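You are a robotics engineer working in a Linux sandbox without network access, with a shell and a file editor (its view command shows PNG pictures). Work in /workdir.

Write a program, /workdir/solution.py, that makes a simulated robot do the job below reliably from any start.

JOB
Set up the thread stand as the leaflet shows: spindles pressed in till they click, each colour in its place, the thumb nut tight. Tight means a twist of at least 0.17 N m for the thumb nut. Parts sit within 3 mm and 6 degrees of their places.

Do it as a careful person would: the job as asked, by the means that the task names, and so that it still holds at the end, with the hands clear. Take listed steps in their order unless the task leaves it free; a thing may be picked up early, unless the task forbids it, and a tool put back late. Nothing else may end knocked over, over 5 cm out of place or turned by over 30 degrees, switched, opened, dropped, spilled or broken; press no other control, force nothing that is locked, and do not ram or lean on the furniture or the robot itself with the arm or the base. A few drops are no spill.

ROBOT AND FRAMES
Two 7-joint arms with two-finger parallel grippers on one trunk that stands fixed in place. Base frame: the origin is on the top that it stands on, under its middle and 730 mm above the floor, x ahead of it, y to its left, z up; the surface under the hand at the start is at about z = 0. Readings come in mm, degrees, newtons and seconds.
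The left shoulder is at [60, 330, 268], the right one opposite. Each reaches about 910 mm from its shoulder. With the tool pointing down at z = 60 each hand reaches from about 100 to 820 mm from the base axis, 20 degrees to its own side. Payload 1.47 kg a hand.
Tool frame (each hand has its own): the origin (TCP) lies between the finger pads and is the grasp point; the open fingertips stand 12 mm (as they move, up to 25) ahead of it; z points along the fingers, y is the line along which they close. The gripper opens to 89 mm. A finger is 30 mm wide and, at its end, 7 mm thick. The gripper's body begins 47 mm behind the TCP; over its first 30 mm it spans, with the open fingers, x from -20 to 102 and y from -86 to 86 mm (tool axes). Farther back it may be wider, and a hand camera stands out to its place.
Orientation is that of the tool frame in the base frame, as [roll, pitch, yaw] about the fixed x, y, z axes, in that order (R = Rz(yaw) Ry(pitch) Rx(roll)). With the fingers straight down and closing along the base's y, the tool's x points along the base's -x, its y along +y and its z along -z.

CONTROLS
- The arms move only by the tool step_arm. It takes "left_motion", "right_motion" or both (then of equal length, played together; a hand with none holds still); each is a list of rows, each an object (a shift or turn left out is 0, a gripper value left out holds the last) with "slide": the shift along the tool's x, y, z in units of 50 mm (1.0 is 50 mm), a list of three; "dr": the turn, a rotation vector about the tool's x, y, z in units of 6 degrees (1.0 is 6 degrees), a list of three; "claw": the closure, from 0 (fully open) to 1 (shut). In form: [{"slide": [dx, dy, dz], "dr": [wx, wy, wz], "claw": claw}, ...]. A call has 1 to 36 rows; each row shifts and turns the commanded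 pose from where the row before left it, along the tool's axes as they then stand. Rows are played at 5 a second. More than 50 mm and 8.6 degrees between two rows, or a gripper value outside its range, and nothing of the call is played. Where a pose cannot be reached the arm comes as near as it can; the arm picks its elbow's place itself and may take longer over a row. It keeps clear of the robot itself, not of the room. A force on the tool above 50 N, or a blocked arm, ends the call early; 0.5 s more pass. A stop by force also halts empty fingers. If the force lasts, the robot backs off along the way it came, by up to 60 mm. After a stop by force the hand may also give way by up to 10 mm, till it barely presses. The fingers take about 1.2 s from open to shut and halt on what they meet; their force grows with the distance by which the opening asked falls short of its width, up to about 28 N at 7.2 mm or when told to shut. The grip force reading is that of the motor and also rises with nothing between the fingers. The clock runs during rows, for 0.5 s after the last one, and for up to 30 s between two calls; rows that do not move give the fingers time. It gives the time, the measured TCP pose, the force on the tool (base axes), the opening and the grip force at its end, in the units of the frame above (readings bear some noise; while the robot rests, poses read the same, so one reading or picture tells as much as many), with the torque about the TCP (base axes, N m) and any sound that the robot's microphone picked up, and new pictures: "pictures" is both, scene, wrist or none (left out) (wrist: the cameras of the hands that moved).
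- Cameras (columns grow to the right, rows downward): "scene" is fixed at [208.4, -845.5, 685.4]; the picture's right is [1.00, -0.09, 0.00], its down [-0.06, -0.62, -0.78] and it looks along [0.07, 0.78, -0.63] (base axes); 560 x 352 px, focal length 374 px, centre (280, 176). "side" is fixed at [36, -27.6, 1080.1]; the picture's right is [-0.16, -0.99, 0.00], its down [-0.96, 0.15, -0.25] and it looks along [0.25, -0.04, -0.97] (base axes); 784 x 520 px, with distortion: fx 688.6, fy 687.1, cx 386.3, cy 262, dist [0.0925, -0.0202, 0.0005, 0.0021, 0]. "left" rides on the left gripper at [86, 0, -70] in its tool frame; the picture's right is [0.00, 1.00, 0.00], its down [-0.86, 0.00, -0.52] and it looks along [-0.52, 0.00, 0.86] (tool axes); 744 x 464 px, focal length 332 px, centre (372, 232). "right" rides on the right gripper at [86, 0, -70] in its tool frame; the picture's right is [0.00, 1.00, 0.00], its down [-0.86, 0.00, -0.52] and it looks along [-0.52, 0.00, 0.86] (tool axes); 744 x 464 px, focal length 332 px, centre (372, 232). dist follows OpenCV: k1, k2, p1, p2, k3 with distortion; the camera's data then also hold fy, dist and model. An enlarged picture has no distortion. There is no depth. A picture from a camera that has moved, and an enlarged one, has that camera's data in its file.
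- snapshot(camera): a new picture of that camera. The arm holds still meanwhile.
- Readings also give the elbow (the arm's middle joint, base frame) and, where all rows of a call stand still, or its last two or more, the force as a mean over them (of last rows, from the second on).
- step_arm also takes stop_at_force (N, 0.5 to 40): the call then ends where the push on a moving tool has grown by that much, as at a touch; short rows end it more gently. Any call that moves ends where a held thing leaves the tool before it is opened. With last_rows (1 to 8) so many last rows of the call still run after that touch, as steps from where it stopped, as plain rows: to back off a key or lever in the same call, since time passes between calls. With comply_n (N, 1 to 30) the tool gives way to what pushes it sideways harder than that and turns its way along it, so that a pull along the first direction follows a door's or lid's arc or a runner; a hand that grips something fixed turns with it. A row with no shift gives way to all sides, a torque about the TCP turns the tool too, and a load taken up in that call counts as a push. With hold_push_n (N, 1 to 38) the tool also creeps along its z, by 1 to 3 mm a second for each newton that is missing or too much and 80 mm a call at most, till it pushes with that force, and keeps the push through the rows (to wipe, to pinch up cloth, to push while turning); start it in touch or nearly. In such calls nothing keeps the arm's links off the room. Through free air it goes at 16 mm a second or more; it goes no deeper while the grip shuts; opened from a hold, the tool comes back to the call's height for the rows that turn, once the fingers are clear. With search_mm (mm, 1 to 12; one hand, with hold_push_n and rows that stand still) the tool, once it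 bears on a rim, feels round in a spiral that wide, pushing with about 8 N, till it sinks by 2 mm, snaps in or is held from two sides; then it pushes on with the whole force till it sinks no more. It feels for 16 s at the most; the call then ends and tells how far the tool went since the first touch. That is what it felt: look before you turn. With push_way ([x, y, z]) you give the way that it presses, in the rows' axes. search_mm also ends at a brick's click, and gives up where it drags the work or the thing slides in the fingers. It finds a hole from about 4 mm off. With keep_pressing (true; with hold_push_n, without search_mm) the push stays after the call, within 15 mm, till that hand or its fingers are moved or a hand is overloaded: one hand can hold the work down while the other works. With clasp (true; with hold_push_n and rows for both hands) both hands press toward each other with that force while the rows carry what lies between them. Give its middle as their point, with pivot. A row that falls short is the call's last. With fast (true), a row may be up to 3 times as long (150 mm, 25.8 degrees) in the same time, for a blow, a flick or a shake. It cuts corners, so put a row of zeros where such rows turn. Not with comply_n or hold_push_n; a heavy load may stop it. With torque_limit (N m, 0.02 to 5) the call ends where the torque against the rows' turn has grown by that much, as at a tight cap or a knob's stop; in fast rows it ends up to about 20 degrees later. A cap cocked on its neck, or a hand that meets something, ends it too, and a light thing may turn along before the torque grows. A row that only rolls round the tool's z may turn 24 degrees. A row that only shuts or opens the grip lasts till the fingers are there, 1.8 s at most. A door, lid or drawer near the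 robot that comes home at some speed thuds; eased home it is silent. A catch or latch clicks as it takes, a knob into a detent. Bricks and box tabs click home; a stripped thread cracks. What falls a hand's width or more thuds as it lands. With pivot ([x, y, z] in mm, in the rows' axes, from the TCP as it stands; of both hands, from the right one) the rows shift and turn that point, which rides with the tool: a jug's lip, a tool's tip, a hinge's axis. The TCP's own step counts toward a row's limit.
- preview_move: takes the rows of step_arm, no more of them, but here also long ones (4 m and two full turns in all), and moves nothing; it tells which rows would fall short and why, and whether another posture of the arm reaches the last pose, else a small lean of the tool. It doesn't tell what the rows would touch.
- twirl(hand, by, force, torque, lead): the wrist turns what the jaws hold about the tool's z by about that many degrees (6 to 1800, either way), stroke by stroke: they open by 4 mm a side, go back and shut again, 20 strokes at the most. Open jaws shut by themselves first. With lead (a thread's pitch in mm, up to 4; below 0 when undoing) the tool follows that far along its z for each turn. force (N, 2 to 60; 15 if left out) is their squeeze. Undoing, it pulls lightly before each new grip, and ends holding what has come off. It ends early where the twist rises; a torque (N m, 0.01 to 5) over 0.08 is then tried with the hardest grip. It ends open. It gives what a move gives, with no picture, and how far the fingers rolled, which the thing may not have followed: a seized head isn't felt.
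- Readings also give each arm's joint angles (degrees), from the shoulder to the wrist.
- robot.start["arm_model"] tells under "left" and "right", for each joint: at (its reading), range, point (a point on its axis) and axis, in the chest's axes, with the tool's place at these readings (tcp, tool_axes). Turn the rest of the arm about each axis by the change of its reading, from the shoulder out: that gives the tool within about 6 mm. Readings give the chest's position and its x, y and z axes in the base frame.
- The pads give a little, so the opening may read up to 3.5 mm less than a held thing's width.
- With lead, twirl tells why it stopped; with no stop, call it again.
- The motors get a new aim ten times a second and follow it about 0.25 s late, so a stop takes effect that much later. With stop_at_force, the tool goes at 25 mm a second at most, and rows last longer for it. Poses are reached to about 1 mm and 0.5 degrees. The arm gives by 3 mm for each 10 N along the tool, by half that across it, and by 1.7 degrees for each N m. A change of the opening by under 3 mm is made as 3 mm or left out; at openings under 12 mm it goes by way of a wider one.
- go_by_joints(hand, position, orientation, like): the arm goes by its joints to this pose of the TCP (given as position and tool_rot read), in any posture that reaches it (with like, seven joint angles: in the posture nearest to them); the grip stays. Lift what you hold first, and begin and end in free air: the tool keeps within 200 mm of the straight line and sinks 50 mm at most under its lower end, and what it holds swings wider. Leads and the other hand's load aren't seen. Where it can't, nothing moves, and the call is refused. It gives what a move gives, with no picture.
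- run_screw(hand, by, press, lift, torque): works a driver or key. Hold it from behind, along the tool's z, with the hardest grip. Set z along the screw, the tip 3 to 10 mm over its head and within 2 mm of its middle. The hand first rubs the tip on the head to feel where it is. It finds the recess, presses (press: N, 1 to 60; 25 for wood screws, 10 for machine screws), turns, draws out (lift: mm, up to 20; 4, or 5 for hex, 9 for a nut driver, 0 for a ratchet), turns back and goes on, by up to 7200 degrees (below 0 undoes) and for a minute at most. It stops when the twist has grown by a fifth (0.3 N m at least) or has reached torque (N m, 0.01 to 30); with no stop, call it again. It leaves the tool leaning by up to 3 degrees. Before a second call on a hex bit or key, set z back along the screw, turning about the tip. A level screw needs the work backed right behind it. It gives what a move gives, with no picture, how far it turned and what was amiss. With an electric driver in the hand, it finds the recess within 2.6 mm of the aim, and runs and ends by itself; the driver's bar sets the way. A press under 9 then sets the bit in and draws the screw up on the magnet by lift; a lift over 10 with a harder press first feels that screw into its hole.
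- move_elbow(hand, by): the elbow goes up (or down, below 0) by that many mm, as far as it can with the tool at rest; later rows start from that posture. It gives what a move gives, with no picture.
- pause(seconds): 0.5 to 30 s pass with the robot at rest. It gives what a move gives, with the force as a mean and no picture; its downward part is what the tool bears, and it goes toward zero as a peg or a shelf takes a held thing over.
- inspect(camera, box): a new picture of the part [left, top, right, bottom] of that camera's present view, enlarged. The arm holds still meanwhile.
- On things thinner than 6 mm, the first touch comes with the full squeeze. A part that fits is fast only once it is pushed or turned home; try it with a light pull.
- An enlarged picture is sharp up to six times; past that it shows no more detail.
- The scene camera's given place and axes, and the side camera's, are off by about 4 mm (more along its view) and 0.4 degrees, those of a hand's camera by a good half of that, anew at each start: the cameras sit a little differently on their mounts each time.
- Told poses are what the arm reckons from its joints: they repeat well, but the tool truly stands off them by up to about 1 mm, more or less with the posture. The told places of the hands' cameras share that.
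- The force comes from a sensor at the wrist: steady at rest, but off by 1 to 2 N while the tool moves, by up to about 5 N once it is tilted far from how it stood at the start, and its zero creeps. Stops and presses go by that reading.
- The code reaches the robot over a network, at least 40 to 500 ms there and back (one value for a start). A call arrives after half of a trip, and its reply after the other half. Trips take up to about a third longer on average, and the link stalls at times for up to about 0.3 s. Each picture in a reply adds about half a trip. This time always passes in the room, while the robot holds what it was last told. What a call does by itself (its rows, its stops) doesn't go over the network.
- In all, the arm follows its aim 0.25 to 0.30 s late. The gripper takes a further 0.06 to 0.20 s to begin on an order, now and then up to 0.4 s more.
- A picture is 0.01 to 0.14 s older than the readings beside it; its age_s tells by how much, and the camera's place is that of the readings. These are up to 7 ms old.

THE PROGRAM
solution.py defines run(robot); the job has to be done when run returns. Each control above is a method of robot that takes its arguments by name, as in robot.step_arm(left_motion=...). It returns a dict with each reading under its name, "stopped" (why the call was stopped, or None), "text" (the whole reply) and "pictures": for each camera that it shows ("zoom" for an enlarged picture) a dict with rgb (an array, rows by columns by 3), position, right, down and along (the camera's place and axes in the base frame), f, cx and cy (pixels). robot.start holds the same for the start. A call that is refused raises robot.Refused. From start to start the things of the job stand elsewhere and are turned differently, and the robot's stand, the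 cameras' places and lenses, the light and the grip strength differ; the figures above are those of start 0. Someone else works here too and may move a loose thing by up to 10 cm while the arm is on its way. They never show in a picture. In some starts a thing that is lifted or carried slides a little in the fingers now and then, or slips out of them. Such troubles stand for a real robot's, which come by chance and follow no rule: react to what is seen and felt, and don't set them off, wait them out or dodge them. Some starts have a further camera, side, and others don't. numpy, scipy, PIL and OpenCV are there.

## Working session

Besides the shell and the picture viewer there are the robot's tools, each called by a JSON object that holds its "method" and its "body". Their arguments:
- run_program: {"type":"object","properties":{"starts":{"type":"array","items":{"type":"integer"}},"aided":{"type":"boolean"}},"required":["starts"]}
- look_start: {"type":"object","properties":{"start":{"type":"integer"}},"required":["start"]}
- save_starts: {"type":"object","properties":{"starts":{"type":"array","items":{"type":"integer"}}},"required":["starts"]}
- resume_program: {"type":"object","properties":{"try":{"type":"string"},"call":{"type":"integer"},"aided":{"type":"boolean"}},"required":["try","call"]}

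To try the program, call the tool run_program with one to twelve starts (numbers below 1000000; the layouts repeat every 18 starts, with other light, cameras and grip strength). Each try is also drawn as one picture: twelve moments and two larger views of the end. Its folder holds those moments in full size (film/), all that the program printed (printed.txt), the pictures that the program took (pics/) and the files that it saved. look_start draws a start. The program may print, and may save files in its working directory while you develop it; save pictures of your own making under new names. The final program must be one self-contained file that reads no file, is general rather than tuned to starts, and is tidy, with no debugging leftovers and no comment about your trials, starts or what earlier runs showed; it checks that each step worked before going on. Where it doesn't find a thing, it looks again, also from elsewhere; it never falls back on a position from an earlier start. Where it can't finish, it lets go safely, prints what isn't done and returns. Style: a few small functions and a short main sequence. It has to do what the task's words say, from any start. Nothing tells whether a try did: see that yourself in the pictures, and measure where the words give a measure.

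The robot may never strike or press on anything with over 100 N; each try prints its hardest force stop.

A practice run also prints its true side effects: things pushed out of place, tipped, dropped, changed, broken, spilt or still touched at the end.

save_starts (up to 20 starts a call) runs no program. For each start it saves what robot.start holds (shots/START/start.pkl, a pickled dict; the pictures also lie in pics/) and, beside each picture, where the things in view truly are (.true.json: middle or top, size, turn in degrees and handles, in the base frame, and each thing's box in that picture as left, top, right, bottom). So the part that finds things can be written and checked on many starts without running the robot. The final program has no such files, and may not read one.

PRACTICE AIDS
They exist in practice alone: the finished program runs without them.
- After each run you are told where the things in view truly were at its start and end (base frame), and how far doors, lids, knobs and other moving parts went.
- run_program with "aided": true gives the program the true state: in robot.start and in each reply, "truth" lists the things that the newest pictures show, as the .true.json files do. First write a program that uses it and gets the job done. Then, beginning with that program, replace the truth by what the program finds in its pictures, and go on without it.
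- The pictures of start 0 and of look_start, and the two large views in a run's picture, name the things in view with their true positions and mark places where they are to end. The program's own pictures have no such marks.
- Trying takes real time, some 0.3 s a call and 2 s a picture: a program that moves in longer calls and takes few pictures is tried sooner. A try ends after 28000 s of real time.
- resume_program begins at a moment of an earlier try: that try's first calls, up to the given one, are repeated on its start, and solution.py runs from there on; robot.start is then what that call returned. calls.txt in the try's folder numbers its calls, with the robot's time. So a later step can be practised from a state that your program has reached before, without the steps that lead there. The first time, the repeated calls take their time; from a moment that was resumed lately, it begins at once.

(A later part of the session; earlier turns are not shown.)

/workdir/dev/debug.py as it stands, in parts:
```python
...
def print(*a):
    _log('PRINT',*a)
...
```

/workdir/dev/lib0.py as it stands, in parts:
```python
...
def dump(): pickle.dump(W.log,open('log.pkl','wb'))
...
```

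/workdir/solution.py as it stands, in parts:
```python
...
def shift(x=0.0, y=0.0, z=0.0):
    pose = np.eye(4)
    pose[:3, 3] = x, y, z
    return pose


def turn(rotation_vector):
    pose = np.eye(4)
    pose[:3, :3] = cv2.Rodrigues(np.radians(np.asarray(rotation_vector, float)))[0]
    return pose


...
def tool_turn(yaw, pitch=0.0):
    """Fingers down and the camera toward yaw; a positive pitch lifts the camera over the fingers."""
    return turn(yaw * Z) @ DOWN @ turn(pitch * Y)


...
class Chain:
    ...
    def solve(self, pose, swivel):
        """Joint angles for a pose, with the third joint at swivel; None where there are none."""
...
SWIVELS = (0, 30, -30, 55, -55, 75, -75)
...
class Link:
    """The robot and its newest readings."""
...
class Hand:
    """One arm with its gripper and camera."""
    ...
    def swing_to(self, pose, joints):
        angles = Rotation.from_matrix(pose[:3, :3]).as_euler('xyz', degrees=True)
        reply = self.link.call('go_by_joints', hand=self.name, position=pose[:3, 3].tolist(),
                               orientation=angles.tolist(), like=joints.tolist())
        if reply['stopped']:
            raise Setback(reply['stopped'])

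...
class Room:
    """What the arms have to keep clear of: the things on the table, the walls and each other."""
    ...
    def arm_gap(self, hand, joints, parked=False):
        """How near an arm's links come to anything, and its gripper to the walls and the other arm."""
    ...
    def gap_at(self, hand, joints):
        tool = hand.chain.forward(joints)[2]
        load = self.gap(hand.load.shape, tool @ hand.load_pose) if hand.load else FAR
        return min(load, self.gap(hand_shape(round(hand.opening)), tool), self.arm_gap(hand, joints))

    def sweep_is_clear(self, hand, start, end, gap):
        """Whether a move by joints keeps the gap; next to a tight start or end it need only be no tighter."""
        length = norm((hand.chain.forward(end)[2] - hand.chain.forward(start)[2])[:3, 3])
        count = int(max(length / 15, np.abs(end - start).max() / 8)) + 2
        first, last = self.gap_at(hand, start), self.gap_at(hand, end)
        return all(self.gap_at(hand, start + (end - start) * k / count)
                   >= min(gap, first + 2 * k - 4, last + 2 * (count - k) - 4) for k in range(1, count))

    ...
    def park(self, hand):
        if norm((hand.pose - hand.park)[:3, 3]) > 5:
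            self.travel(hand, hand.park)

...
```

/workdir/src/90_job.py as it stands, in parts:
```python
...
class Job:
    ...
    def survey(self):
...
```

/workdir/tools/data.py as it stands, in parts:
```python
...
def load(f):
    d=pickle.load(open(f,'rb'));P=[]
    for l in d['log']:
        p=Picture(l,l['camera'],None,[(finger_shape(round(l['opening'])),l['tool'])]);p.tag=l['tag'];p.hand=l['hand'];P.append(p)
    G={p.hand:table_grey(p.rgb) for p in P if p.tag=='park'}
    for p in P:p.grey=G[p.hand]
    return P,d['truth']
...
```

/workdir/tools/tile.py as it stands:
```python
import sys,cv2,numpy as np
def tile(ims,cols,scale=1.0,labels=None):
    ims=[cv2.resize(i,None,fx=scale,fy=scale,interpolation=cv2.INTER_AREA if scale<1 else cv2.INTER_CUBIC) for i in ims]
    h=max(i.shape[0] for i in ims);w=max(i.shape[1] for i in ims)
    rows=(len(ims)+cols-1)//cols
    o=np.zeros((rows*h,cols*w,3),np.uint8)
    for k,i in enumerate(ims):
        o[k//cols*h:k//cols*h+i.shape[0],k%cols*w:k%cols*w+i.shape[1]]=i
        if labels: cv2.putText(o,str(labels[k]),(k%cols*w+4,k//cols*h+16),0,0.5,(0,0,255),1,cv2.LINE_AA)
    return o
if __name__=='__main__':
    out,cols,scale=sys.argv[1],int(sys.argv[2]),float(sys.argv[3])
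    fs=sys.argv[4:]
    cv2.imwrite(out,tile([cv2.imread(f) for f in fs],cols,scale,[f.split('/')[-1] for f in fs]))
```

```bash
cd /workdir && cut -c1-250 runs/007_start26/log.txt | head -30; grep -v go_by runs/007_start0/log.txt | cut -c1-330 | sed -n '1,150p' | grep -v confirm
```

```text
   4.1    go_by_joints right 0  [ 360.2 -330.5  330.2] F [-0.2  0.3  0.1] T [-0.04, -0.02, -0.01] o 89.00 [ -0. -46.   0. 141.  -0.  73.  -0.] 
   9.1    go_by_joints left 0  [360.  329.5 329.8] F [ 0.1 -0.2 -0.1] T [0.04, 0.03, 0.01] o 89.00 [ -0. -46.   0. 141.   0.  73.  -0.] 
  12.3    step_arm left 6  [360.  330.6 330.1] F [ 0.3  0.1 -0.1] T [0.01, 0.03, -0.01] o 89.00  
  13.4   search leaflet [550   0   0] 1.9s 0.38 [678.  149.7   0. ] t0.0 y-112
  17.3    step_arm left 6  [359.8 329.8 329.8] F [-0.1 -0.3  0. ] T [0.07, -0.01, 0.02] o 89.00  
  18.5   search stand [330.  197.9   0. ] 3.6s 0.79 [314.   21.9   0. ] t0.0 y5
  18.5   fit 1 STAND ag 0.72 [313.5  20.6   0.4] t0.1 y3 moved [-0.5 -1.2  0.4] turned [-0.1  0.1 -2.2]
  18.5  confirm stand True [313.5  20.6   0.4] t0.1 y3
  18.5   search rack [330.  197.9   0. ] 4.1s 0.69 [330.  285.9   0. ] t0.0 y0
  18.5   fit 2 RACK ag 0.85 [327.4 288.6   0.5] t0.1 y0 moved [-2.6  2.8  0.5] turned [-0.   0.1  0.3]
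  18.5  confirm rack True [327.4 288.6   0.5] t0.1 y0
  30.6    step_arm right 6  [ 360.3 -329.6  330.2] F [-0.9  0.4 -0.3] T [-0.04, -0.13, -0.01] o 89.00  
  31.8   search leaflet [550   0   0] 1.8s 0.39 [684.8   3.1   0. ] t0.0 y175
  35.9    step_arm right 7  [ 359.6 -330.5  329.7] F [-0.3 -0.1  0.1] T [0.02, -0.04, 0.01] o 89.00  
  37.0   search tray [ 330.  -198.1    0. ] 2.9s 0.59 [ 338.  -270.1    0. ] t0.0 y0
  37.0   fit 3 TRAY ag 0.81 [ 339.5 -273.6   -0.5] t0.0 y1 moved [ 1.5 -3.5 -0.5] turned [-0.  -0.   0.9]
  37.0  confirm tray True [ 339.5 -273.6   -0.5] t0.0 y1
  37.0 Traceback (most recent call last):
  File "solution.py", line 1278, in _
    try: f(robot)
         ~^^^^^^^
  File "solution.py", line 1210, in run
    job.survey()
    ~~~~~~~~~~^^
  File "solution.py", line 1228, in <lambda>
    g=lambda *a,**k:w(f,*a,**k)
                    ~^^^^^^^^^^
  File "solution.py", line 1274, in _
    _JOB.append(s);f(s)
                   ~^^^
  15.2    step_arm left 7  [360.8 329.2 329.7] F [-0.3 -0.1 -0.2] T [-0.01, -0.05, 0.02] o 88.80  
  16.4   search leaflet [550   0   0] 1.8s 0.34 [670.2  43.5   0. ] t0.0 y-122
  20.4    step_arm left 6  [360.1 330.  330.5] F [-0.3  0.2  0.1] T [-0.03, -0.04, 0.0] o 88.80  
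  21.6   search stand [330.  197.8   0. ] 2.2s 0.57 [314.  -90.2   0. ] t0.0 y11
  21.6   fit 1 STAND ag 0.76 [315.8 -94.9  -0.2] t0.0 y9 moved [ 1.8 -4.7 -0.2] turned [ 0.  -0.  -1.8]
  21.6   search rack [330.  197.8   0. ] 4.0s 0.75 [330.  197.8   0. ] t0.0 y0
  21.6   fit 2 RACK ag 0.87 [325.5 191.5  -0.6] t0.1 y-0 moved [-4.5 -6.3 -0.6] turned [ 0.1 -0.  -0.1]
  33.0    step_arm right 7  [ 360.4 -330.6  329.8] F [-0.2  0.   0.1] T [-0.02, -0.01, -0.01] o 88.80  
  34.3   search leaflet [550   0   0] 2.2s 0.48 [675.1 -12.3   0. ] t0.0 y178
  34.3   fit 3 LECTERN ag 0.60 [669.9 -13.3  -0. ] t0.0 y178 moved [-5.2 -1.1 -0. ] turned [ 0.  -0.  -0.3]
  40.2    step_arm right 7  [ 360.6 -330.3  330.3] F [-0.1 -0.2  0.2] T [0.03, -0.01, 0.0] o 88.80  
  41.4   search tray [ 330.  -198.2    0. ] 3.3s 0.67 [ 306.  -366.2    0. ] t0.0 y9
  41.4   fit 4 TRAY ag 0.76 [ 306.6 -366.1   -0.2] t0.0 y7 moved [ 0.6  0.  -0.2] turned [ 0.   0.  -2.2]
  41.4   fit 5 SPINDLE ag 0.85 [310.8 127.2   7.3] t0.1 y-0 moved [ 0.4  0.7 -0. ] turned [0. 0. 0.]
  41.4   fit 6 SPINDLE ag 0.80 [310.8 192.    7.4] t0.1 y-0 moved [ 0.3  0.5 -0. ] turned [ 0.   0.  -0.3]
  41.4   fit 7 SPINDLE ag 0.74 [310.6 256.6   7.5] t0.1 y-0 moved [ 0.1  0.1 -0. ] turned [ 0.   0.  -0.1]
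  41.4   fit 8 MAST ag 0.89 [405.5 241.6   7.5] t0.1 y-0 moved [ 0.   0.2 -0. ] turned [ 0.   0.  -0.4]
  68.4  mount 4 [ 0.6  1.1 -0.6] [-0.05, 0.13, 0.04] [314.9 -97.5   0. ] t0.0 y9
  77.3   fit 9 RACK ag 0.87 [324.  189.5  -0.6] t0.0 y-0 moved [-1.5 -2.   0. ] turned [-0.  0.  0.]
  77.3   search thumb nut [324.  189.5  20.4] 0.6s 0.95 [358.9 279.1   7.4] t25.0 y166
  77.3   fit 10 NUT ag 0.83 [359.3 283.7  10.6] t11.8 y166 moved [-0.3  4.1 -0.8] turned [14.4  0.5 -0.3]
  77.3   fit 11 NUT ag 0.69 [516.8  28.7   7.4] t72.1 y-52 moved [ 0.1 -0.1 -0.7] turned [-2.   2.2 -0.1]
  77.3   search right cone holder [324.  189.5  20.4] 1.8s 0.92 [423.  159.5   4. ] t0.0 y0
  77.3   fit 12 HOLDER ag 0.94 [423.  160.4   8.1] t0.5 y-0 moved [-0.  -0.8  0.1] turned [-0.4  0.2 -0.2]
  77.3   search middle cone holder [324.  189.5  20.4] 1.7s 0.79 [375.   78.3   9.9] t20.0 y0
  77.3   fit 13 HOLDER ag 0.99 [373.4  72.4   5.2] t15.4 y-0 moved [-1.  -3.2 -0.6] turned [-4.7  0.3 -0.3]
  77.3   search left cone holder [324.  189.5  20.4] 1.5s 0.74 [243.  231.5   4. ] t0.0 y0
  77.3   fit 14 HOLDER ag 0.99 [247.  234.3  11.7] t1.0 y120 moved [2.2 1.9 3.7] turned [  0.7   0.9 119.6]
 104.3  mount 4 [ 2.5 -4.3 -1.9] [0.12, 0.01, -0.1] [314.7 -98.1   0.1] t0.0 y9
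 109.3   fit 15 TRAY ag 0.71 [ 312.3 -368.9   -0.4] t0.0 y7 moved [ 5.7 -2.8 -0.2] turned [0.  0.  0.1]
 109.3   search guide bar [ 312.3 -368.9    9.6] 6.4s 0.85 [ 408.7 -358.    20. ] t0.0 y-85
 109.3   fit 16 BAR ag 0.94 [ 408.  -357.7   20.7] t0.8 y-83 moved [-0.7  0.3  0.7] turned [0.7 0.2 1.9]
 109.3   search blue cone [ 312.3 -368.9    9.6] 1.2s 0.88 [ 199.4 -277.    10.9] t16.0 y-138
 109.3   fit 17 CONE ag 0.87 [ 192.8 -277.3    7.4] t17.0 y-166 moved [-4.  -1.   0.5] turned [  1.7  -4.1 -27.5]
 109.3   search yellow cone [ 312.3 -368.9    9.6] 0.9s 0.81 [ 304.3 -448.9    4. ] t0.0 y0
 109.3   fit 18 CONE ag 0.81 [ 306.3 -448.4    7.9] t0.3 y1 moved [ 0.6 -0.7 -0.1] turned [-0.2  0.2  0.7]
 109.3   search red cone [ 312.3 -368.9    9.6] 0.9s 0.92 [ 320.3 -352.9    4. ] t0.0 y0
 109.3   fit 19 CONE ag 0.87 [ 320.4 -353.8    7.9] t0.3 y1 moved [-1.1 -1.1 -0.1] turned [-0.1  0.2  0.5]
 109.3   search blue bobbin [ 312.3 -368.9    9.6] 0.2s 0.50 [ 502.9 -190.4    9.2] t30.0 y30
 109.3   fit 20 BOBBIN ag 0.53 [ 508.  -201.5    9.8] t90.0 y-120 moved [  4.3 -12.8   5.6] turned [  55.5  -56.2 -132.3]
 109.3   search red bobbin [ 312.3 -368.9    9.6] 0.2s 0.72 [ 191.2 -436.9    9.2] t30.0 y-90
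 109.3   fit 21 BOBBIN ag 0.87 [ 189.6 -437.4    4.2] t35.2 y-89 moved [ 1.4  0.8 -0. ] turned [ 4.3 -4.9  0.3]
 109.3 PLAN red bobbin [ 190.1 -437.2    5. ] t35.2 y-89 10.8s right pitch 30 [-14.4  -0.   30.7] gaps 6.00 6.00 [-112.  -55.   55.  174.   54.   79.   98.] [ 65. -35. -30. 177. -82.  30. 100.]
 139.6    step_arm right 1  [ 360.6 -330.3  330.1] F [-0.2  0.1  0.1] T [0.0, -0.03, -0.01] o 33.20  
 143.7 PLAN red bobbin [ 190.1 -437.2    5. ] t35.2 y-89 10.4s right pitch 30 [-14.4  -0.   30.7] gaps 6.00 6.00 [-112.  -55.   55.  174.   54.   79.   98.] [ 65. -35. -30. 177. -82.  30. 100.]
 155.3    step_arm right 1  [ 168.3 -451.8  335. ] F [ 0.1 -0.2  0. ] T [0.02, 0.05, 0.01] o 33.20  
 155.3 PLAN red bobbin [ 190.1 -437.2    5. ] t35.2 y-89 10.7s right pitch 30 [-14.4  -0.   30.7] gaps 6.00 6.00 [-112.  -55.   55.  174.   54.   79.   98.] [ 65. -35. -30. 177. -82.  30. 100.]
 167.3    step_arm right 1  [ 168.3 -451.8  335. ] F [ 0.3 -0.1  0.2] T [0.01, 0.07, 0.02] o 33.20  
 167.3 PLAN blue bobbin [ 508.  -201.5    9.9] t90.0 y-120 25.6s NONE
 167.3 PRINT no grip brings the blue bobbin to its place
 167.3 PLAN left spindle [310.8 127.2   7.3] t0.1 y-0 0.2s left pitch 0 [ 0.  -0.  96.9] gaps 6.00 6.00 [  9. -27.  30. 152.  17.  53. -19.] [ 68.   8.   0. 121.   0.  51.   2.]
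 199.0    step_arm left 1  [360.2 330.  329.8] F [0.1 0.1 0.1] T [-0.02, 0.01, 0.01] o 20.40  
 201.8   fit 22 SPINDLE ag 0.89 [309.1 125.1   7.3] t0.0 y-45 moved [-1.7 -2.1  0. ] turned [-0.1  0.1  0.1]
 203.2    step_arm left 1  [309.4 125.4 141.9] F [-0.1  0.2 -0.1] T [-0.02, -0.01, 0.01] o 20.00  
 206.0    step_arm left 10 {'stop_at_force': 5} [309.3 125.2 103.6] F [ 0.1  0.3 -0.4] T [-0.04, 0.01, 0.02] o 20.40  
 207.3    step_arm left 1  [309.2 125.2 103.4] F [ 0.1  0.4 -0.2] T [-0.05, 0.01, 0.01] o 8.00  
 209.4    step_arm left 7  [309.1 125.4 153.7] F [ 0.1  0.4 -0.3] T [-0.06, 0.01, 0.01] o 8.00  
 212.8   fit 23 SPINDLE ag 0.90 [ 241.3 -120.1   50.3] t0.4 y-66 moved [ 0.2 -0.2  0.3] turned [-0.3 -0.3  0. ]
 212.8   fit 24 STAND ag 0.85 [314.9 -97.6  -0.2] t0.0 y9 moved [ 0.2  0.5 -0.4] turned [ 0.  -0.1 -0.2]
 215.6    step_arm left 3  [ 243.1 -119.5  133.2] F [ 0.  -0.2 -0.6] T [0.01, -0.02, 0.0] o 8.00  
 217.9    step_arm left 15 {'stop_at_force': 5} [ 242.7 -119.   116.5] F [0.1 0.2 0.6] T [-0.05, 0.03, 0.01] o 8.00  stopped in row 8 (left hand): the force on the tool changed by as much as was asked; the commanded pose now lies on the row's line, as far along as the tool got
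 217.9 PRINT left spindle height 11.01
 220.6    step_arm left 10 {'hold_push_n': 38} [ 244.8 -123.4   72.9] F [-1.4  2.5 21.3] T [0.1, 0.13, 0.02] o 8.00  heard: snap
 220.6 PRINT left spindle height after press -32.59
 222.3    step_arm left 1  [ 244.8 -123.4   73.1] F [0.3 0.4 0.9] T [-0.06, 0.04, 0.01] o 14.80  
 224.1    step_arm left 5  [ 242.3 -119.1  112.6] F [ 0.   0.  -0.1] T [-0.01, -0.01, 0.0] o 14.80  
 225.3   fit 25 SPINDLE ag 0.31 [ 245.8 -124.9  -24.2] t2.1 y-66 moved [ 0.7 -0.8 -1.4] turned [-1.2 -0.8 -0.1]
 225.3 PRINT left spindle ends at [  2.6  -6.6 -34. ] 2.07 0.31
 225.3 PLAN middle spindle [310.8 192.    7.4] t0.1 y-0 0.1s left pitch 0 [ 0.  -0.  96.9] gaps 6.00 6.00 [ -1. -37.  30. 158.  21.  57. -19.] [ 60.  12.   0. 116.  -0.  52.  -7.]
 226.9    step_arm left 1  [ 243.2 -118.9  112.4] F [-0.1  0.5 -0.3] T [-0.07, -0.03, 0.0] o 19.60  
 230.4   fit 26 SPINDLE ag 0.84 [308.7 190.    7.4] t0.0 y-30 moved [-2.1 -2.   0. ] turned [-0.1  0.   0. ]
 231.9    step_arm left 1  [308.8 190.1 142.2] F [0.  0.  0.1] T [0.0, -0.01, 0.01] o 19.60  
 234.6    step_arm left 10 {'stop_at_force': 5} [308.9 189.8 104.3] F [0.1 0.1 0.1] T [-0.02, 0.01, 0.01] o 19.60  
 236.1    step_arm left 1  [308.9 190.  104.3] F [0.3 0.4 0.3] T [-0.02, 0.01, 0.01] o 8.00  
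 238.3    step_arm left 7  [308.8 190.4 154.1] F [-0.1  0.1 -0.5] T [-0.02, -0.02, 0.0] o 8.00  
 240.4 PRINT stopped (left hand): the held thing left the tool; the commanded pose is now the measured one
 240.4 PLAN middle spindle [308.7 190.    7.4] t0.0 y-30 0.1s left pitch 0 [ 0.  -0.  96.9] gaps 6.00 6.00 [ -1. -37.  30. 158.  21.  57. -18.] [ 60.  12.   0. 116.  -0.  52.  -7.]
 241.8    step_arm left 1  [328.3 -41.  172.7] F [-0.2  0.5 -0.2] T [-0.08, -0.04, 0.0] o 20.00  
 244.8   fit 27 SPINDLE ag 0.09 [308.4 190.1   7.4] t0.0 y-30 moved [-0.2  0.1  0. ] turned [-0.  0. -0.]
 244.8 PRINT the middle spindle is not where it was
 248.9   search middle spindle [330. 220.   8.] 7.9s 0.45 [389.6 252.4   8. ] t90.0 y-167
 248.9   fit 28 SPINDLE ag 0.34 [389.8 251.    7.7] t84.9 y-166 moved [-0.6  1.7 -4.4] turned [5.  1.1 0.4]
 261.0   search middle spindle [170. 220.   8.] 8.0s 0.48 [ 86.7 262.9   8. ] t90.0 y140
 261.0   fit 29 SPINDLE ag 0.04 [ 83.5 268.4   5.8] t91.9 y139 moved [-0.6  2.5  1.7] turned [-1.5  1.2 -0.3]
 261.0   fit 30 SPINDLE ag 0.35 [316.4 302.1   4.3] t90.0 y-90 moved [0.5 2.3 0.3] turned [-0.3 -0.   1.2]
 277.8   search middle spindle [330.  40.   8.] 8.1s 0.71 [257.  -63.2   8. ] t90.0 y-91
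 277.8   fit 31 SPINDLE ag 0.18 [256.5 -62.6   6. ] t87.7 y-92 moved [-0.5  0.6 -2. ] turned [-0.1  2.3 -1.1]
 277.8   fit 32 SPINDLE ag 0.50 [484.6  80.1   6.5] t92.8 y-1 moved [0.7 0.5 2.4] turned [ 2.8 -0.7 -0.6]
 277.8   fit 33 SPINDLE ag 0.49 [309.6 -98.2   6. ] t87.8 y180 moved [   0.6 -101.2   -2. ] turned [  3.1  -3.4 179.5]
 297.9   search middle spindle [490. 220.   8.] 7.8s 0.81 [469.4  54.4   8. ] t90.0 y167
 297.9   fit 34 SPINDLE ag 0.50 [491.5 149.2   2.5] t88.2 y-14 moved [25.7 99.7 -1.5] turned [  1.3   2.5 179. ]
 297.9   fit 35 SPINDLE ag 0.52 [453.3 159.7   6.7] t93.1 y-176 moved [5.8 4.3 2.6] turned [-3.1 -3.7  6.4]
 297.9 PLAN middle spindle [456.1 161.5   9.4] t93.1 y-176 2.7s NONE
 297.9 PRINT no grip brings the middle spindle to its place
 297.9 PLAN right spindle [310.6 256.6   7.5] t0.1 y-0 0.1s left pitch 0 [ 0.  -0.  96.9] gaps 6.00 6.00 [-14. -44.  30. 162.  24.  61. -34.] [ 52.  18.   0. 108.  -0.  54.   1.]
 311.9    step_arm left 1  [572.7 279.4 154.9] F [ 0.4  0.4 -0.3] T [-0.06, 0.06, 0.01] o 20.00  
 317.1   fit 36 SPINDLE ag 0.84 [308.9 255.1   7.5] t0.0 y-30 moved [-1.7 -1.5  0. ] turned [-0.1  0.   0. ]
 318.5    step_arm left 1  [309.1 255.5 142.8] F [0.1 0.2 0.1] T [-0.03, 0.01, 0.02] o 20.00  
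 321.2    step_arm left 10 {'stop_at_force': 5} [309.  255.  104.8] F [0.5 0.5 0.2] T [-0.09, 0.05, 0.01] o 20.00  
 322.7    step_arm left 1  [308.7 255.1 104.5] F [ 0.3  0.4 -0.2] T [-0.07, 0.02, 0.01] o 8.00  
 324.9    step_arm left 7  [309.2 255.4 154.6] F [ 0.2  0.5 -1.1] T [-0.07, 0.02, 0.01] o 8.00  
 329.1   fit 37 SPINDLE ag 0.87 [390.8 -95.7  49.8] t0.4 y-51 moved [ 0.2 -0.3  0.1] turned [-0.3 -0.3  0. ]
 329.1   fit 38 STAND ag 0.06 [314.5 -97.9  -0.3] t0.0 y8 moved [-0.4 -0.3 -0.1] turned [-0.   0.  -0.6]
 332.4    step_arm left 3  [389.5 -97.8 134.5] F [ 0.4  0.1 -1. ] T [-0.02, 0.05, 0.0] o 8.00  
 335.0    step_arm left 15 {'stop_at_force': 5} [390.4 -97.9 116. ] F [0.2 0.5 0.2] T [-0.01, 0.05, 0.01] o 8.00  stopped in row 9 (left hand): the force on the tool changed by as much as was asked; the commanded pose now lies on the row's line, as far along as the tool got
 335.0 PRINT right spindle height 9.31
 337.7    step_arm left 10 {'hold_push_n': 38} [ 394.1 -102.6   76.3] F [ 0.7 -1.1 15.8] T [-0.1, 0.0, 0.02] o 8.00  
 337.7 PRINT right spindle height after press -30.38
 339.8    step_arm left 1  [ 394.3 -102.4   76.3] F [ 0.2  0.3 -0.2] T [-0.05, 0.02, 0.01] o 14.80  
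 341.5    step_arm left 5  [390.3 -97.4 116.3] F [0.  0.3 0.1] T [-0.04, -0.02, 0.01] o 14.80  
 342.7   fit 39 SPINDLE ag 0.07 [ 395.3 -103.6  -20.5] t1.1 y-52 moved [ 0.2 -0.   0.1] turned [-0.1 -0.2 -0. ]
 342.7 PRINT right spindle ends at [  4.2  -7.1 -30.3] 1.10 0.07
 342.7 PLAN left cone holder [245.6 233.5   8. ] t0.0 y120 0.3s left pitch 0 [ 0.  -0.  42.8] gaps 6.00 5.80 [-16. -65.  55. 174.  53.  69. -41.] [ 68.   6.   0. 120.  -0.  54. -44.]
 344.8    step_arm left 1  [390.4 -97.6 116.3] F [ 0.1  0.  -0.3] T [0.0, 0.0, 0.01] o 40.80  
 344.8 PLAN left cone holder [245.6 233.5   8. ] t0.0 y120 0.2s left pitch 0 [ 0.  -0.  42.8] gaps 6.00 5.80 [-16. -65.  55. 174.  53.  69. -41.] [ 68.   6.   0. 120.  -0.  54. -44.]
 346.2    step_arm left 1  [390.4 -97.6 116.3] F [-0.1  0.  -0.3] T [0.0, -0.02, 0.0] o 40.80  
 346.2 PLAN left cone holder [245.6 233.5   8. ] t0.0 y120 0.2s left pitch 0 [ 0.  -0.  42.8] gaps 6.00 5.80 [-16. -65.  55. 174.  53.  69. -41.] [ 68.   6.   0. 120.  -0.  54. -44.]
```

```bash
cd /workdir && grep -n "PRINT" runs/007_start0/log.txt | cut -c1-420; ls runs/007_start0 | head -80 | tr '\n' ' '; cd runs/007_start0; python ../../tools/tile.py ../../view/a.png 3 0.75 f003* f023* f024* f025* f038_STAND_1* f010* f011* f033*
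```

```text
83: 143.7 PRINT go_by_joints was refused: it found no way there; nothing moved
86: 155.3 PRINT go_by_joints was refused: it found no way there; nothing moved
89: 167.3 PRINT go_by_joints was refused: it found no way there; nothing moved
91: 167.3 PRINT no grip brings the blue bobbin to its place
107: 217.9 PRINT left spindle height 11.01
109: 220.6 PRINT left spindle height after press -32.59
113: 225.3 PRINT left spindle ends at [  2.6  -6.6 -34. ] 2.07 0.31
124: 240.4 PRINT stopped (left hand): the held thing left the tool; the commanded pose is now the measured one
130: 244.8 PRINT the middle spindle is not where it was
160: 297.9 PRINT no grip brings the middle spindle to its place
176: 335.0 PRINT right spindle height 9.31
178: 337.7 PRINT right spindle height after press -30.38
182: 342.7 PRINT right spindle ends at [  4.2  -7.1 -30.3] 1.10 0.07
185: 344.8 PRINT go_by_joints was refused: it found no way there; nothing moved
188: 346.2 PRINT go_by_joints was refused: it found no way there; nothing moved
191: 347.6 PRINT go_by_joints was refused: it found no way there; nothing moved
207: 374.9 PRINT middle cone holder height 2.86
211: 380.1 PRINT middle cone holder ends at [-0.6 -1.9  1.5] 0.76 0.14
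226: 406.4 PRINT right cone holder height 2.91
230: 411.3 PRINT right cone holder ends at [ 0.1 -1.4  2.9] 0.62 0.07
247: 444.4 PRINT red cone height -9.91
251: 449.0 PRINT red cone ends at [  0.1  -1.  -11. ] 0.64 0.15
262: 465.2 PRINT the yellow cone slipped out of the fingers
282: 498.3 PRINT yellow cone height -3.65
286: 503.2 PRINT yellow cone ends at [ 0.3  1.  -3.7] 1.29 0.30
302: 535.9 PRINT blue cone height 20.69
306: 540.8 PRINT blue cone ends at [-0.6  0.1 19.6] 0.84 0.12
318: 558.3 PRINT stopped (left hand): the held thing left the tool; the commanded pose is now the measured one
324: 562.6 PRINT the mast is not where it was
330: 566.2 PRINT no grip brings the mast to its place
332: 566.2 PRINT no grip brings the guide bar to its place
334: 566.2 PRINT no grip brings the thumb nut to its place
calls.txt f001_STAND_0.jpg f002_RACK_0.jpg f003_LECTERN_0.jpg f004_TRAY_0.jpg f005_SPINDLE_0.jpg f006_SPINDLE_0.jpg f007_SPINDLE_0.jpg f008_MAST_0.jpg f009_RACK_0.jpg f010_NUT_0.jpg f011_NUT_0.jpg f012_HOLDER_0.jpg f013_HOLDER_0.jpg f014_HOLDER_0.jpg f015_TRAY_0.jpg f016_BAR_0.jpg f017_CONE_0.jpg f018_CONE_0.jpg f019_CONE_0.jpg f020_BOBBIN_0.jpg f021_BOBBIN_0.jpg f022_SPINDLE_0.jpg f023_SPINDLE_0.jpg f024_STAND_0.jpg f024_STAND_1.jpg f025_SPINDLE_0.jpg f026_SPINDLE_0.jpg f027_SPINDLE_0.jpg f028_SPINDLE_0.jpg f029_SPINDLE_0.jpg f030_SPINDLE_0.jpg f031_SPINDLE_0.jpg f032_SPINDLE_0.jpg f033_SPINDLE_0.jpg f034_SPINDLE_0.jpg f035_SPINDLE_0.jpg f036_SPINDLE_0.jpg f037_SPINDLE_0.jpg f038_STAND_0.jpg f038_STAND_1.jpg f039_SPINDLE_0.jpg f040_HOLDER_0.jpg f041_HOLDER_0.jpg f042_STAND_0.jpg f042_STAND_1.jpg f043_HOLDER_0.jpg f044_HOLDER_0.jpg f045_HOLDER_0.jpg f046_STAND_0.jpg f046_STAND_1.jpg f047_HOLDER_0.jpg f048_CONE_0.jpg f049_CONE_0.jpg f050_STAND_0.jpg f050_STAND_1.jpg f051_CONE_0.jpg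 f052_CONE_0.jpg f053_CONE_0.jpg f054_CONE_0.jpg f055_CONE_0.jpg f056_STAND_0.jpg f056_STAND_1.jpg f057_CONE_0.jpg f058_CONE_0.jpg f059_CONE_0.jpg f060_STAND_0.jpg f060_STAND_1.jpg f061_CONE_0.jpg f062_MAST_0.jpg f063_MAST_0.jpg f064_MAST_0.jpg film film.png log.txt pics printed.txt solution.py survey.pkl 
```

View /workdir/view/a.png

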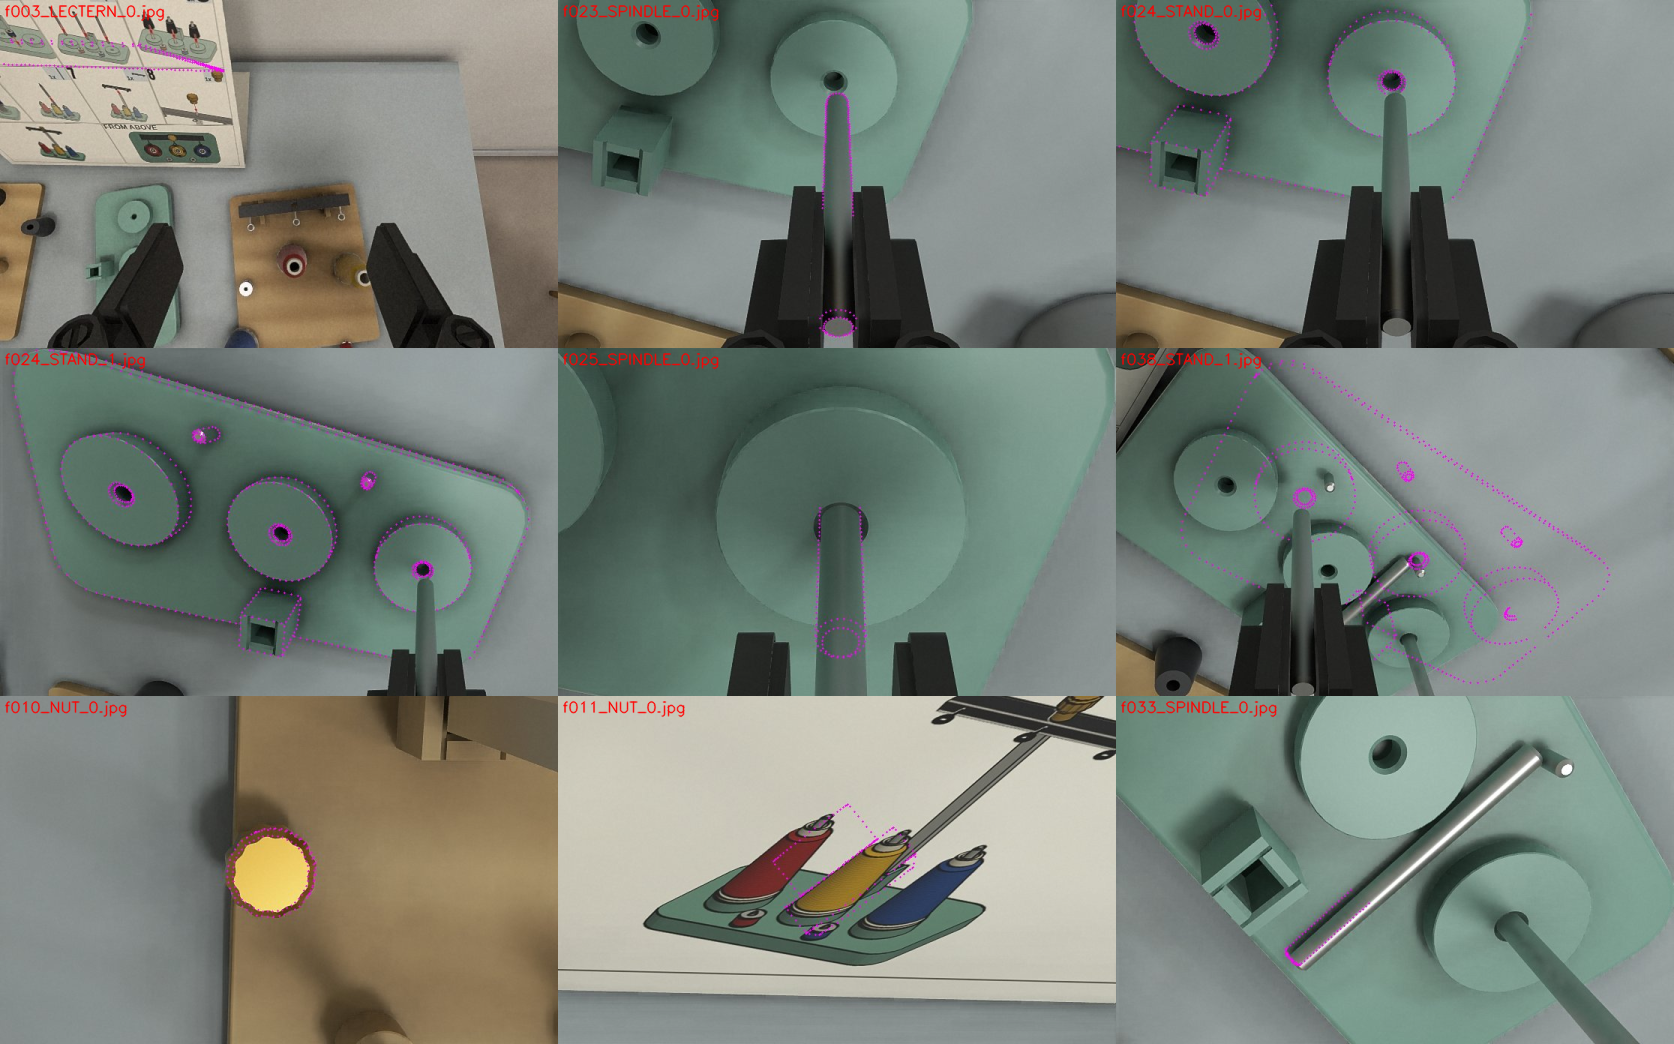

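```bash
cd /workdir && sed -n '79,89p;119,126p;183,186p;192,211p;252,264p;307,320p' runs/007_start0/log.txt | cut -c1-260; python -c "
import pickle;d=pickle.load(open('runs/007_start0/survey.pkl','rb'));print(d['start']['arm_model']['left']['range'],d['start'].keys())"; grep -n "left the tool" -B2 -A1 runs/007_start0/calls.txt | cut -c1-300; tail -5 runs/007_start0/printed.txt
```

```text
 109.3  confirm red bobbin True [ 190.1 -437.2    5. ] t35.2 y-89
 109.3 PLAN red bobbin [ 190.1 -437.2    5. ] t35.2 y-89 10.8s right pitch 30 [-14.4  -0.   30.7] gaps 6.00 6.00 [-112.  -55.   55.  174.   54.   79.   98.] [ 65. -35. -30. 177. -82.  30. 100.]
 139.6    step_arm right 1  [ 360.6 -330.3  330.1] F [-0.2  0.1  0.1] T [0.0, -0.03, -0.01] o 33.20  
 143.7    go_by_joints right 0  [ 168.4 -451.8  335. ] F [ 0.2 -0.2 -0.1] T [0.02, 0.05, 0.01] o 33.20 [-140.  -69.   30.  134.   28.  130.   86.] 
 143.7 PRINT go_by_joints was refused: it found no way there; nothing moved
 143.7 PLAN red bobbin [ 190.1 -437.2    5. ] t35.2 y-89 10.4s right pitch 30 [-14.4  -0.   30.7] gaps 6.00 6.00 [-112.  -55.   55.  174.   54.   79.   98.] [ 65. -35. -30. 177. -82.  30. 100.]
 155.3    step_arm right 1  [ 168.3 -451.8  335. ] F [ 0.1 -0.2  0. ] T [0.02, 0.05, 0.01] o 33.20  
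 155.3 PRINT go_by_joints was refused: it found no way there; nothing moved
 155.3 PLAN red bobbin [ 190.1 -437.2    5. ] t35.2 y-89 10.7s right pitch 30 [-14.4  -0.   30.7] gaps 6.00 6.00 [-112.  -55.   55.  174.   54.   79.   98.] [ 65. -35. -30. 177. -82.  30. 100.]
 167.3    step_arm right 1  [ 168.3 -451.8  335. ] F [ 0.3 -0.1  0.2] T [0.01, 0.07, 0.02] o 33.20  
 167.3 PRINT go_by_joints was refused: it found no way there; nothing moved
 231.9    step_arm left 1  [308.8 190.1 142.2] F [0.  0.  0.1] T [0.0, -0.01, 0.01] o 19.60  
 234.6    step_arm left 10 {'stop_at_force': 5} [308.9 189.8 104.3] F [0.1 0.1 0.1] T [-0.02, 0.01, 0.01] o 19.60  
 236.1    step_arm left 1  [308.9 190.  104.3] F [0.3 0.4 0.3] T [-0.02, 0.01, 0.01] o 8.00  
 238.3    step_arm left 7  [308.8 190.4 154.1] F [-0.1  0.1 -0.5] T [-0.02, -0.02, 0.0] o 8.00  
 240.4    go_by_joints left 0  [324.  -44.8 170.4] F [-1.7 -1.3 -0.8] T [0.11, -0.15, -0.02] o 0.00 [ 60.  12.   0. 116.  -0.  52.  -7.] heard: thud | stopped (left hand): the held thing left the tool; the commanded pose is now the measured one
 240.4 PRINT stopped (left hand): the held thing left the tool; the commanded pose is now the measured one
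 240.4 PLAN middle spindle [308.7 190.    7.4] t0.0 y-30 0.1s left pitch 0 [ 0.  -0.  96.9] gaps 6.00 6.00 [ -1. -37.  30. 158.  21.  57. -18.] [ 60.  12.   0. 116.  -0.  52.  -7.]
 241.8    step_arm left 1  [328.3 -41.  172.7] F [-0.2  0.5 -0.2] T [-0.08, -0.04, 0.0] o 20.00  
 342.7 PLAN left cone holder [245.6 233.5   8. ] t0.0 y120 0.3s left pitch 0 [ 0.  -0.  42.8] gaps 6.00 5.80 [-16. -65.  55. 174.  53.  69. -41.] [ 68.   6.   0. 120.  -0.  54. -44.]
 344.8    step_arm left 1  [390.4 -97.6 116.3] F [ 0.1  0.  -0.3] T [0.0, 0.0, 0.01] o 40.80  
 344.8 PRINT go_by_joints was refused: it found no way there; nothing moved
 344.8 PLAN left cone holder [245.6 233.5   8. ] t0.0 y120 0.2s left pitch 0 [ 0.  -0.  42.8] gaps 6.00 5.80 [-16. -65.  55. 174.  53.  69. -41.] [ 68.   6.   0. 120.  -0.  54. -44.]
 347.6 PLAN middle cone holder [373.3  71.9   4.5] t15.4 y-0 0.1s left pitch 0 [ 0.  -0.  42.8] gaps 6.00 6.00 [ 46.  11.   0. 127. -13.  54.  10.] [ 60.  10.   0. 114.  -0.  55.  -7.]
 348.9    step_arm left 1  [390.4 -97.6 116.3] F [ 0.   0.1 -0.2] T [-0.01, -0.01, 0.01] o 40.80  
 351.2    go_by_joints left 0  [374.1  48.3 121. ] F [0.2 0.2 0. ] T [-0.03, 0.02, 0.02] o 40.80 [ 47.   7.   0. 126. -12.  59.   9.] 
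 352.9    go_by_joints left 0  [373.8  49.   85.5] F [ 0.5  0.1 -0.5] T [0.0, 0.06, 0.03] o 40.80 [ 46.  11.   0. 127. -13.  54.  10.] 
 354.2   fit 40 HOLDER ag 0.95 [374.1  72.6   4.9] t15.8 y-44 moved [0.8 0.7 0.4] turned [ 0.5  0.1 -0. ]
 354.2  confirm middle cone holder True [373.9  72.8   4.7] t15.8 y-44
 355.6    step_arm left 1  [374.2  55.1  70.8] F [ 0.   0.3 -0.6] T [-0.01, 0.01, 0.02] o 40.80  
 357.7    step_arm left 7 {'stop_at_force': 5} [374.2  61.4  46. ] F [0.2 0.2 0. ] T [-0.03, 0.02, 0.02] o 40.80  
 359.3    step_arm left 1  [374.1  61.3  46.1] F [ 0.2  0.2 -0.1] T [-0.02, 0.02, 0.02] o 28.00  
 361.5    step_arm left 7  [373.7  60.3  96.7] F [ 0.   0.1 -0.6] T [0.0, -0.02, 0.02] o 28.00  
 363.7    go_by_joints left 0  [ 316.5 -106.4  168.3] F [ 0.   0.  -0.3] T [0.0, -0.02, 0.01] o 28.00 [ 60.  10.   0. 114.  -0.  55.  -7.] 
 364.9   fit 41 HOLDER ag 0.98 [ 316.4 -106.7  125.5] t0.3 y-67 moved [-0.  -0.1  0.3] turned [-0.2 -0.   0. ]
 364.9   fit 42 STAND ag 0.10 [313.8 -97.5  -0.3] t0.0 y7 moved [-0.7  0.4  0. ] turned [-0.   0.  -0.7]
 368.1    step_arm left 3  [ 314.  -107.9  156.2] F [-0.1  0.3 -0.5] T [-0.04, -0.03, 0.01] o 28.00  
 374.9    step_arm left 33 {'stop_at_force': 5} [ 315.  -108.8   77.3] F [-0.2  0.  -0.6] T [0.0, -0.04, 0.01] o 28.00  stopped in row 30 (left hand): the force on the tool changed by as much as was asked; the commanded pose now lies on the row's line, as far 
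 374.9 PRINT middle cone holder height 2.86
 376.5    step_arm left 1  [ 314.1 -107.6   77.6] F [ 0.2  0.3 -0.1] T [-0.05, 0.01, 0.01] o 36.00  
 378.9    step_arm left 8  [ 313.8 -108.4  171.6] F [ 0.2  0.2 -0.4] T [-0.03, 0.0, 0.0] o 36.00  
 380.1   fit 43 HOLDER ag 0.14 [ 314.8 -109.3   33.2] t0.8 y-68 moved [-0.1 -0.3 -1.4] turned [-0.5 -0.6 -0. ]
 380.1 PRINT middle cone holder ends at [-0.6 -1.9  1.5] 0.76 0.14
 449.0 PLAN yellow cone [ 306.5 -448.2    8. ] t0.0 y1 0.1s right pitch 0 [ 0.  -0.  76.3] gaps 6.00 5.70 [-26. -33.   0. 163.   0.  50.   4.] [ 41. -24.   0. 145.  -0.  59.   4.]
 450.7    step_arm right 1  [ 241.2 -116.4  192. ] F [-0.4 -0.3 -0.1] T [0.05, -0.04, 0.0] o 48.00  
 453.1    go_by_joints right 0  [ 306.7 -448.9  135.5] F [-0.1 -0.3  0.5] T [0.05, -0.01, 0.0] o 48.00 [-26. -33.   0. 163.   0.  50.   4.] 
 454.3   fit 52 CONE ag 0.80 [ 306.3 -447.     8.3] t0.3 y-30 moved [-0.1  1.2  0.3] turned [ 0.1  0.3 -1. ]
 454.3  confirm yellow cone True [ 306.4 -447.     8. ] t0.0 y-30
 455.8    step_arm right 1  [ 306.  -446.9  121.7] F [-0.2 -0.7  0.4] T [0.11, -0.04, 0.01] o 48.00  
 458.5    step_arm right 10 {'stop_at_force': 5} [ 305.3 -447.    83.9] F [-0.3 -0.8  0.4] T [0.14, -0.05, 0.0] o 48.00  
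 460.0    step_arm right 1  [ 305.3 -447.    84. ] F [-0.2 -1.2  0.5] T [0.14, -0.02, 0.0] o 36.00  
 461.5    step_arm right 7  [ 305.5 -446.6  116.1] F [-0.5 -0.8  0. ] T [0.13, -0.06, 0.0] o 0.00  stopped in row 5 (right hand): the held thing left the tool; the commanded pose is now the measured one
 464.0    go_by_joints right 0  [ 313.4 -107.2  201.6] F [ 0.2 -0.7  0.2] T [0.11, 0.04, 0.0] o 0.00 [ 41. -24.   0. 145.  -0.  59.   4.] 
 465.2 PRINT the yellow cone slipped out of the fingers
 467.6    go_by_joints right 0  [ 360.4 -330.7  206.5] F [-0.1 -0.4  0.6] T [0.05, 0.0, 0.01] o 0.00 [ -0. -44.   0. 161.   0.  52.  -0.] 
 469.1    go_by_joints right 0  [ 377.9 -528.8  177.2] F [ 0.  -0.8  0. ] T [0.11, 0.0, 0.0] o 0.00 [-32. -15.   0. 141.   0.  54.   0.] 
 540.8 PLAN mast [405.5 241.6   7.5] t0.1 y-0 0.1s left pitch 0 [  0.   -0.  167.1] gaps 6.00 6.00 [-21. -27.  30. 135.  14.  70.   1.] [ 57.  -3.   0. 118.  -0.  64. -26.]
 543.1    go_by_joints right 0  [ 360.1 -330.4  330. ] F [ 0.  -0.6  0. ] T [0.07, 0.0, 0.01] o 43.20 [ -0. -46.   0. 141.   0.  73.  -0.] 
 544.4    step_arm left 1  [360.3 329.5 330.5] F [-0.1  0.1 -0.3] T [-0.02, -0.05, 0.02] o 23.60  
 546.0    go_by_joints left 0  [405.8 241.2 255.3] F [-0.2  0.5 -0.5] T [-0.05, -0.05, 0.02] o 23.60 [-21. -27.  30. 135.  14.  70.   1.] 
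 547.2   fit 62 MAST ag 0.93 [404.5 239.7   7.7] t0.0 y-0 moved [-1.  -1.9  0.2] turned [-0.1 -0.   0.3]
 547.2  confirm mast True [404.5 239.7   7.7] t0.0 y-0
 548.6    step_arm left 1  [404.5 240.3 240.9] F [-0.2  0.1 -0.6] T [0.0, -0.05, 0.02] o 23.60  
 552.7    step_arm left 17 {'stop_at_force': 5} [404.6 240.  174.2] F [-0.2  0.  -0.7] T [-0.01, -0.05, 0.02] o 23.60  
 554.2    step_arm left 1  [404.6 240.  174.2] F [-0.1  0.2 -0.5] T [-0.01, -0.04, 0.02] o 12.00  
 556.4    step_arm left 7  [403.9 240.  224.4] F [-0.2  0.5 -1.2] T [-0.07, -0.04, 0.01] o 12.00  
 558.3    go_by_joints left 0  [385.6  86.6 245.9] F [-0.1  1.   0.1] T [-0.09, -0.06, 0.05] o 0.00 [ 57.  -3.   0. 118.  -0.  64. -26.] stopped (left hand): the held thing left the tool; the commanded pose is now the measured one
 558.3 PRINT stopped (left hand): the held thing left the tool; the commanded pose is now the measured one
 558.3 PLAN mast [404.5 239.7   7.7] t0.0 y-0 0.0s left pitch 0 [  0.   -0.  167.1] gaps 6.00 6.00 [-20. -27.  30. 135.  14.  70.   2.] [ 57.  -3.   0. 118.  -0.  64. -26.]
 559.7    step_arm left 1  [385.5  87.9 245.7] F [-0.4 -0.2 -0.5] T [0.03, -0.07, 0.02] o 24.00  
[[-175.0, 175.0], [-116.0, 118.0], [-175.0, 175.0], [-3.0, 181.0], [-175.0, 175.0], [-95.0, 178.0], [-175.0, 175.0]] dict_keys(['stopped', 'text', 'time', 'left_position', 'left_tool_rot', 'left_force', 'left_wrist_torque', 'left_opening', 'left_grip_force', 'left_joint angles', 'left_elbow', 'right_position', 'right_tool_rot', 'right_force', 'right_wrist_torque', 'right_opening', 'right_grip_force', 'right_joint angles', 'right_elbow', 'chest position', 'chest axes', 'arm_model'])
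```

```bash
cd /workdir
cat > dev/e4.py <<'E'

import pickle
def run(robot):
    link=Link(robot);L,R=Hand(link,'left'),Hand(link,'right');room=Room([L,R],[])
    room.park(R);room.park(L);f=open('log.txt','w')
    rng=np.random.default_rng(int(abs(robot.start['right_position'][0])*10));out=[]
    while len(out)<45:
        r=rng.uniform(100,260);az=rng.uniform(-70,70)
        tool=shift(*(R.chain.shoulder[:2]+r*np.array([np.cos(np.radians(az)),np.sin(np.radians(az))])),rng.uniform(135,170))@turn(rng.normal(0,8,3))@tool_turn(az+rng.uniform(-150,150),rng.uniform(-20,60))
        q=R.chain.solve(tool,rng.choice(SWIVELS))
        if q is None or abs(q[6])>160 or room.gap_at(R,q)<12 or not room.sweep_is_clear(R,R.joints,q,8): continue
        if q[3]<160 and rng.random()<.7: continue
        try: R.swing_to(tool,q);ok='ok %s'%np.round(R.joints-q)
        except Setback as e: ok='NO '+str(e)[:60]
        f.write('%s gap %.0f %s\n'%(np.round(q).astype(int).tolist(),room.arm_gap(R,q),ok));f.flush();out.append((tool,q,ok))
        try: R.swing_to(R.park,R.park_joints)
        except Setback as e: f.write('PARK FAIL\n')
    pickle.dump(out,open('out.pkl','wb'))
E
cat src/[1-6]*.py dev/e4.py > solution.py
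```

```text
(no output)
```

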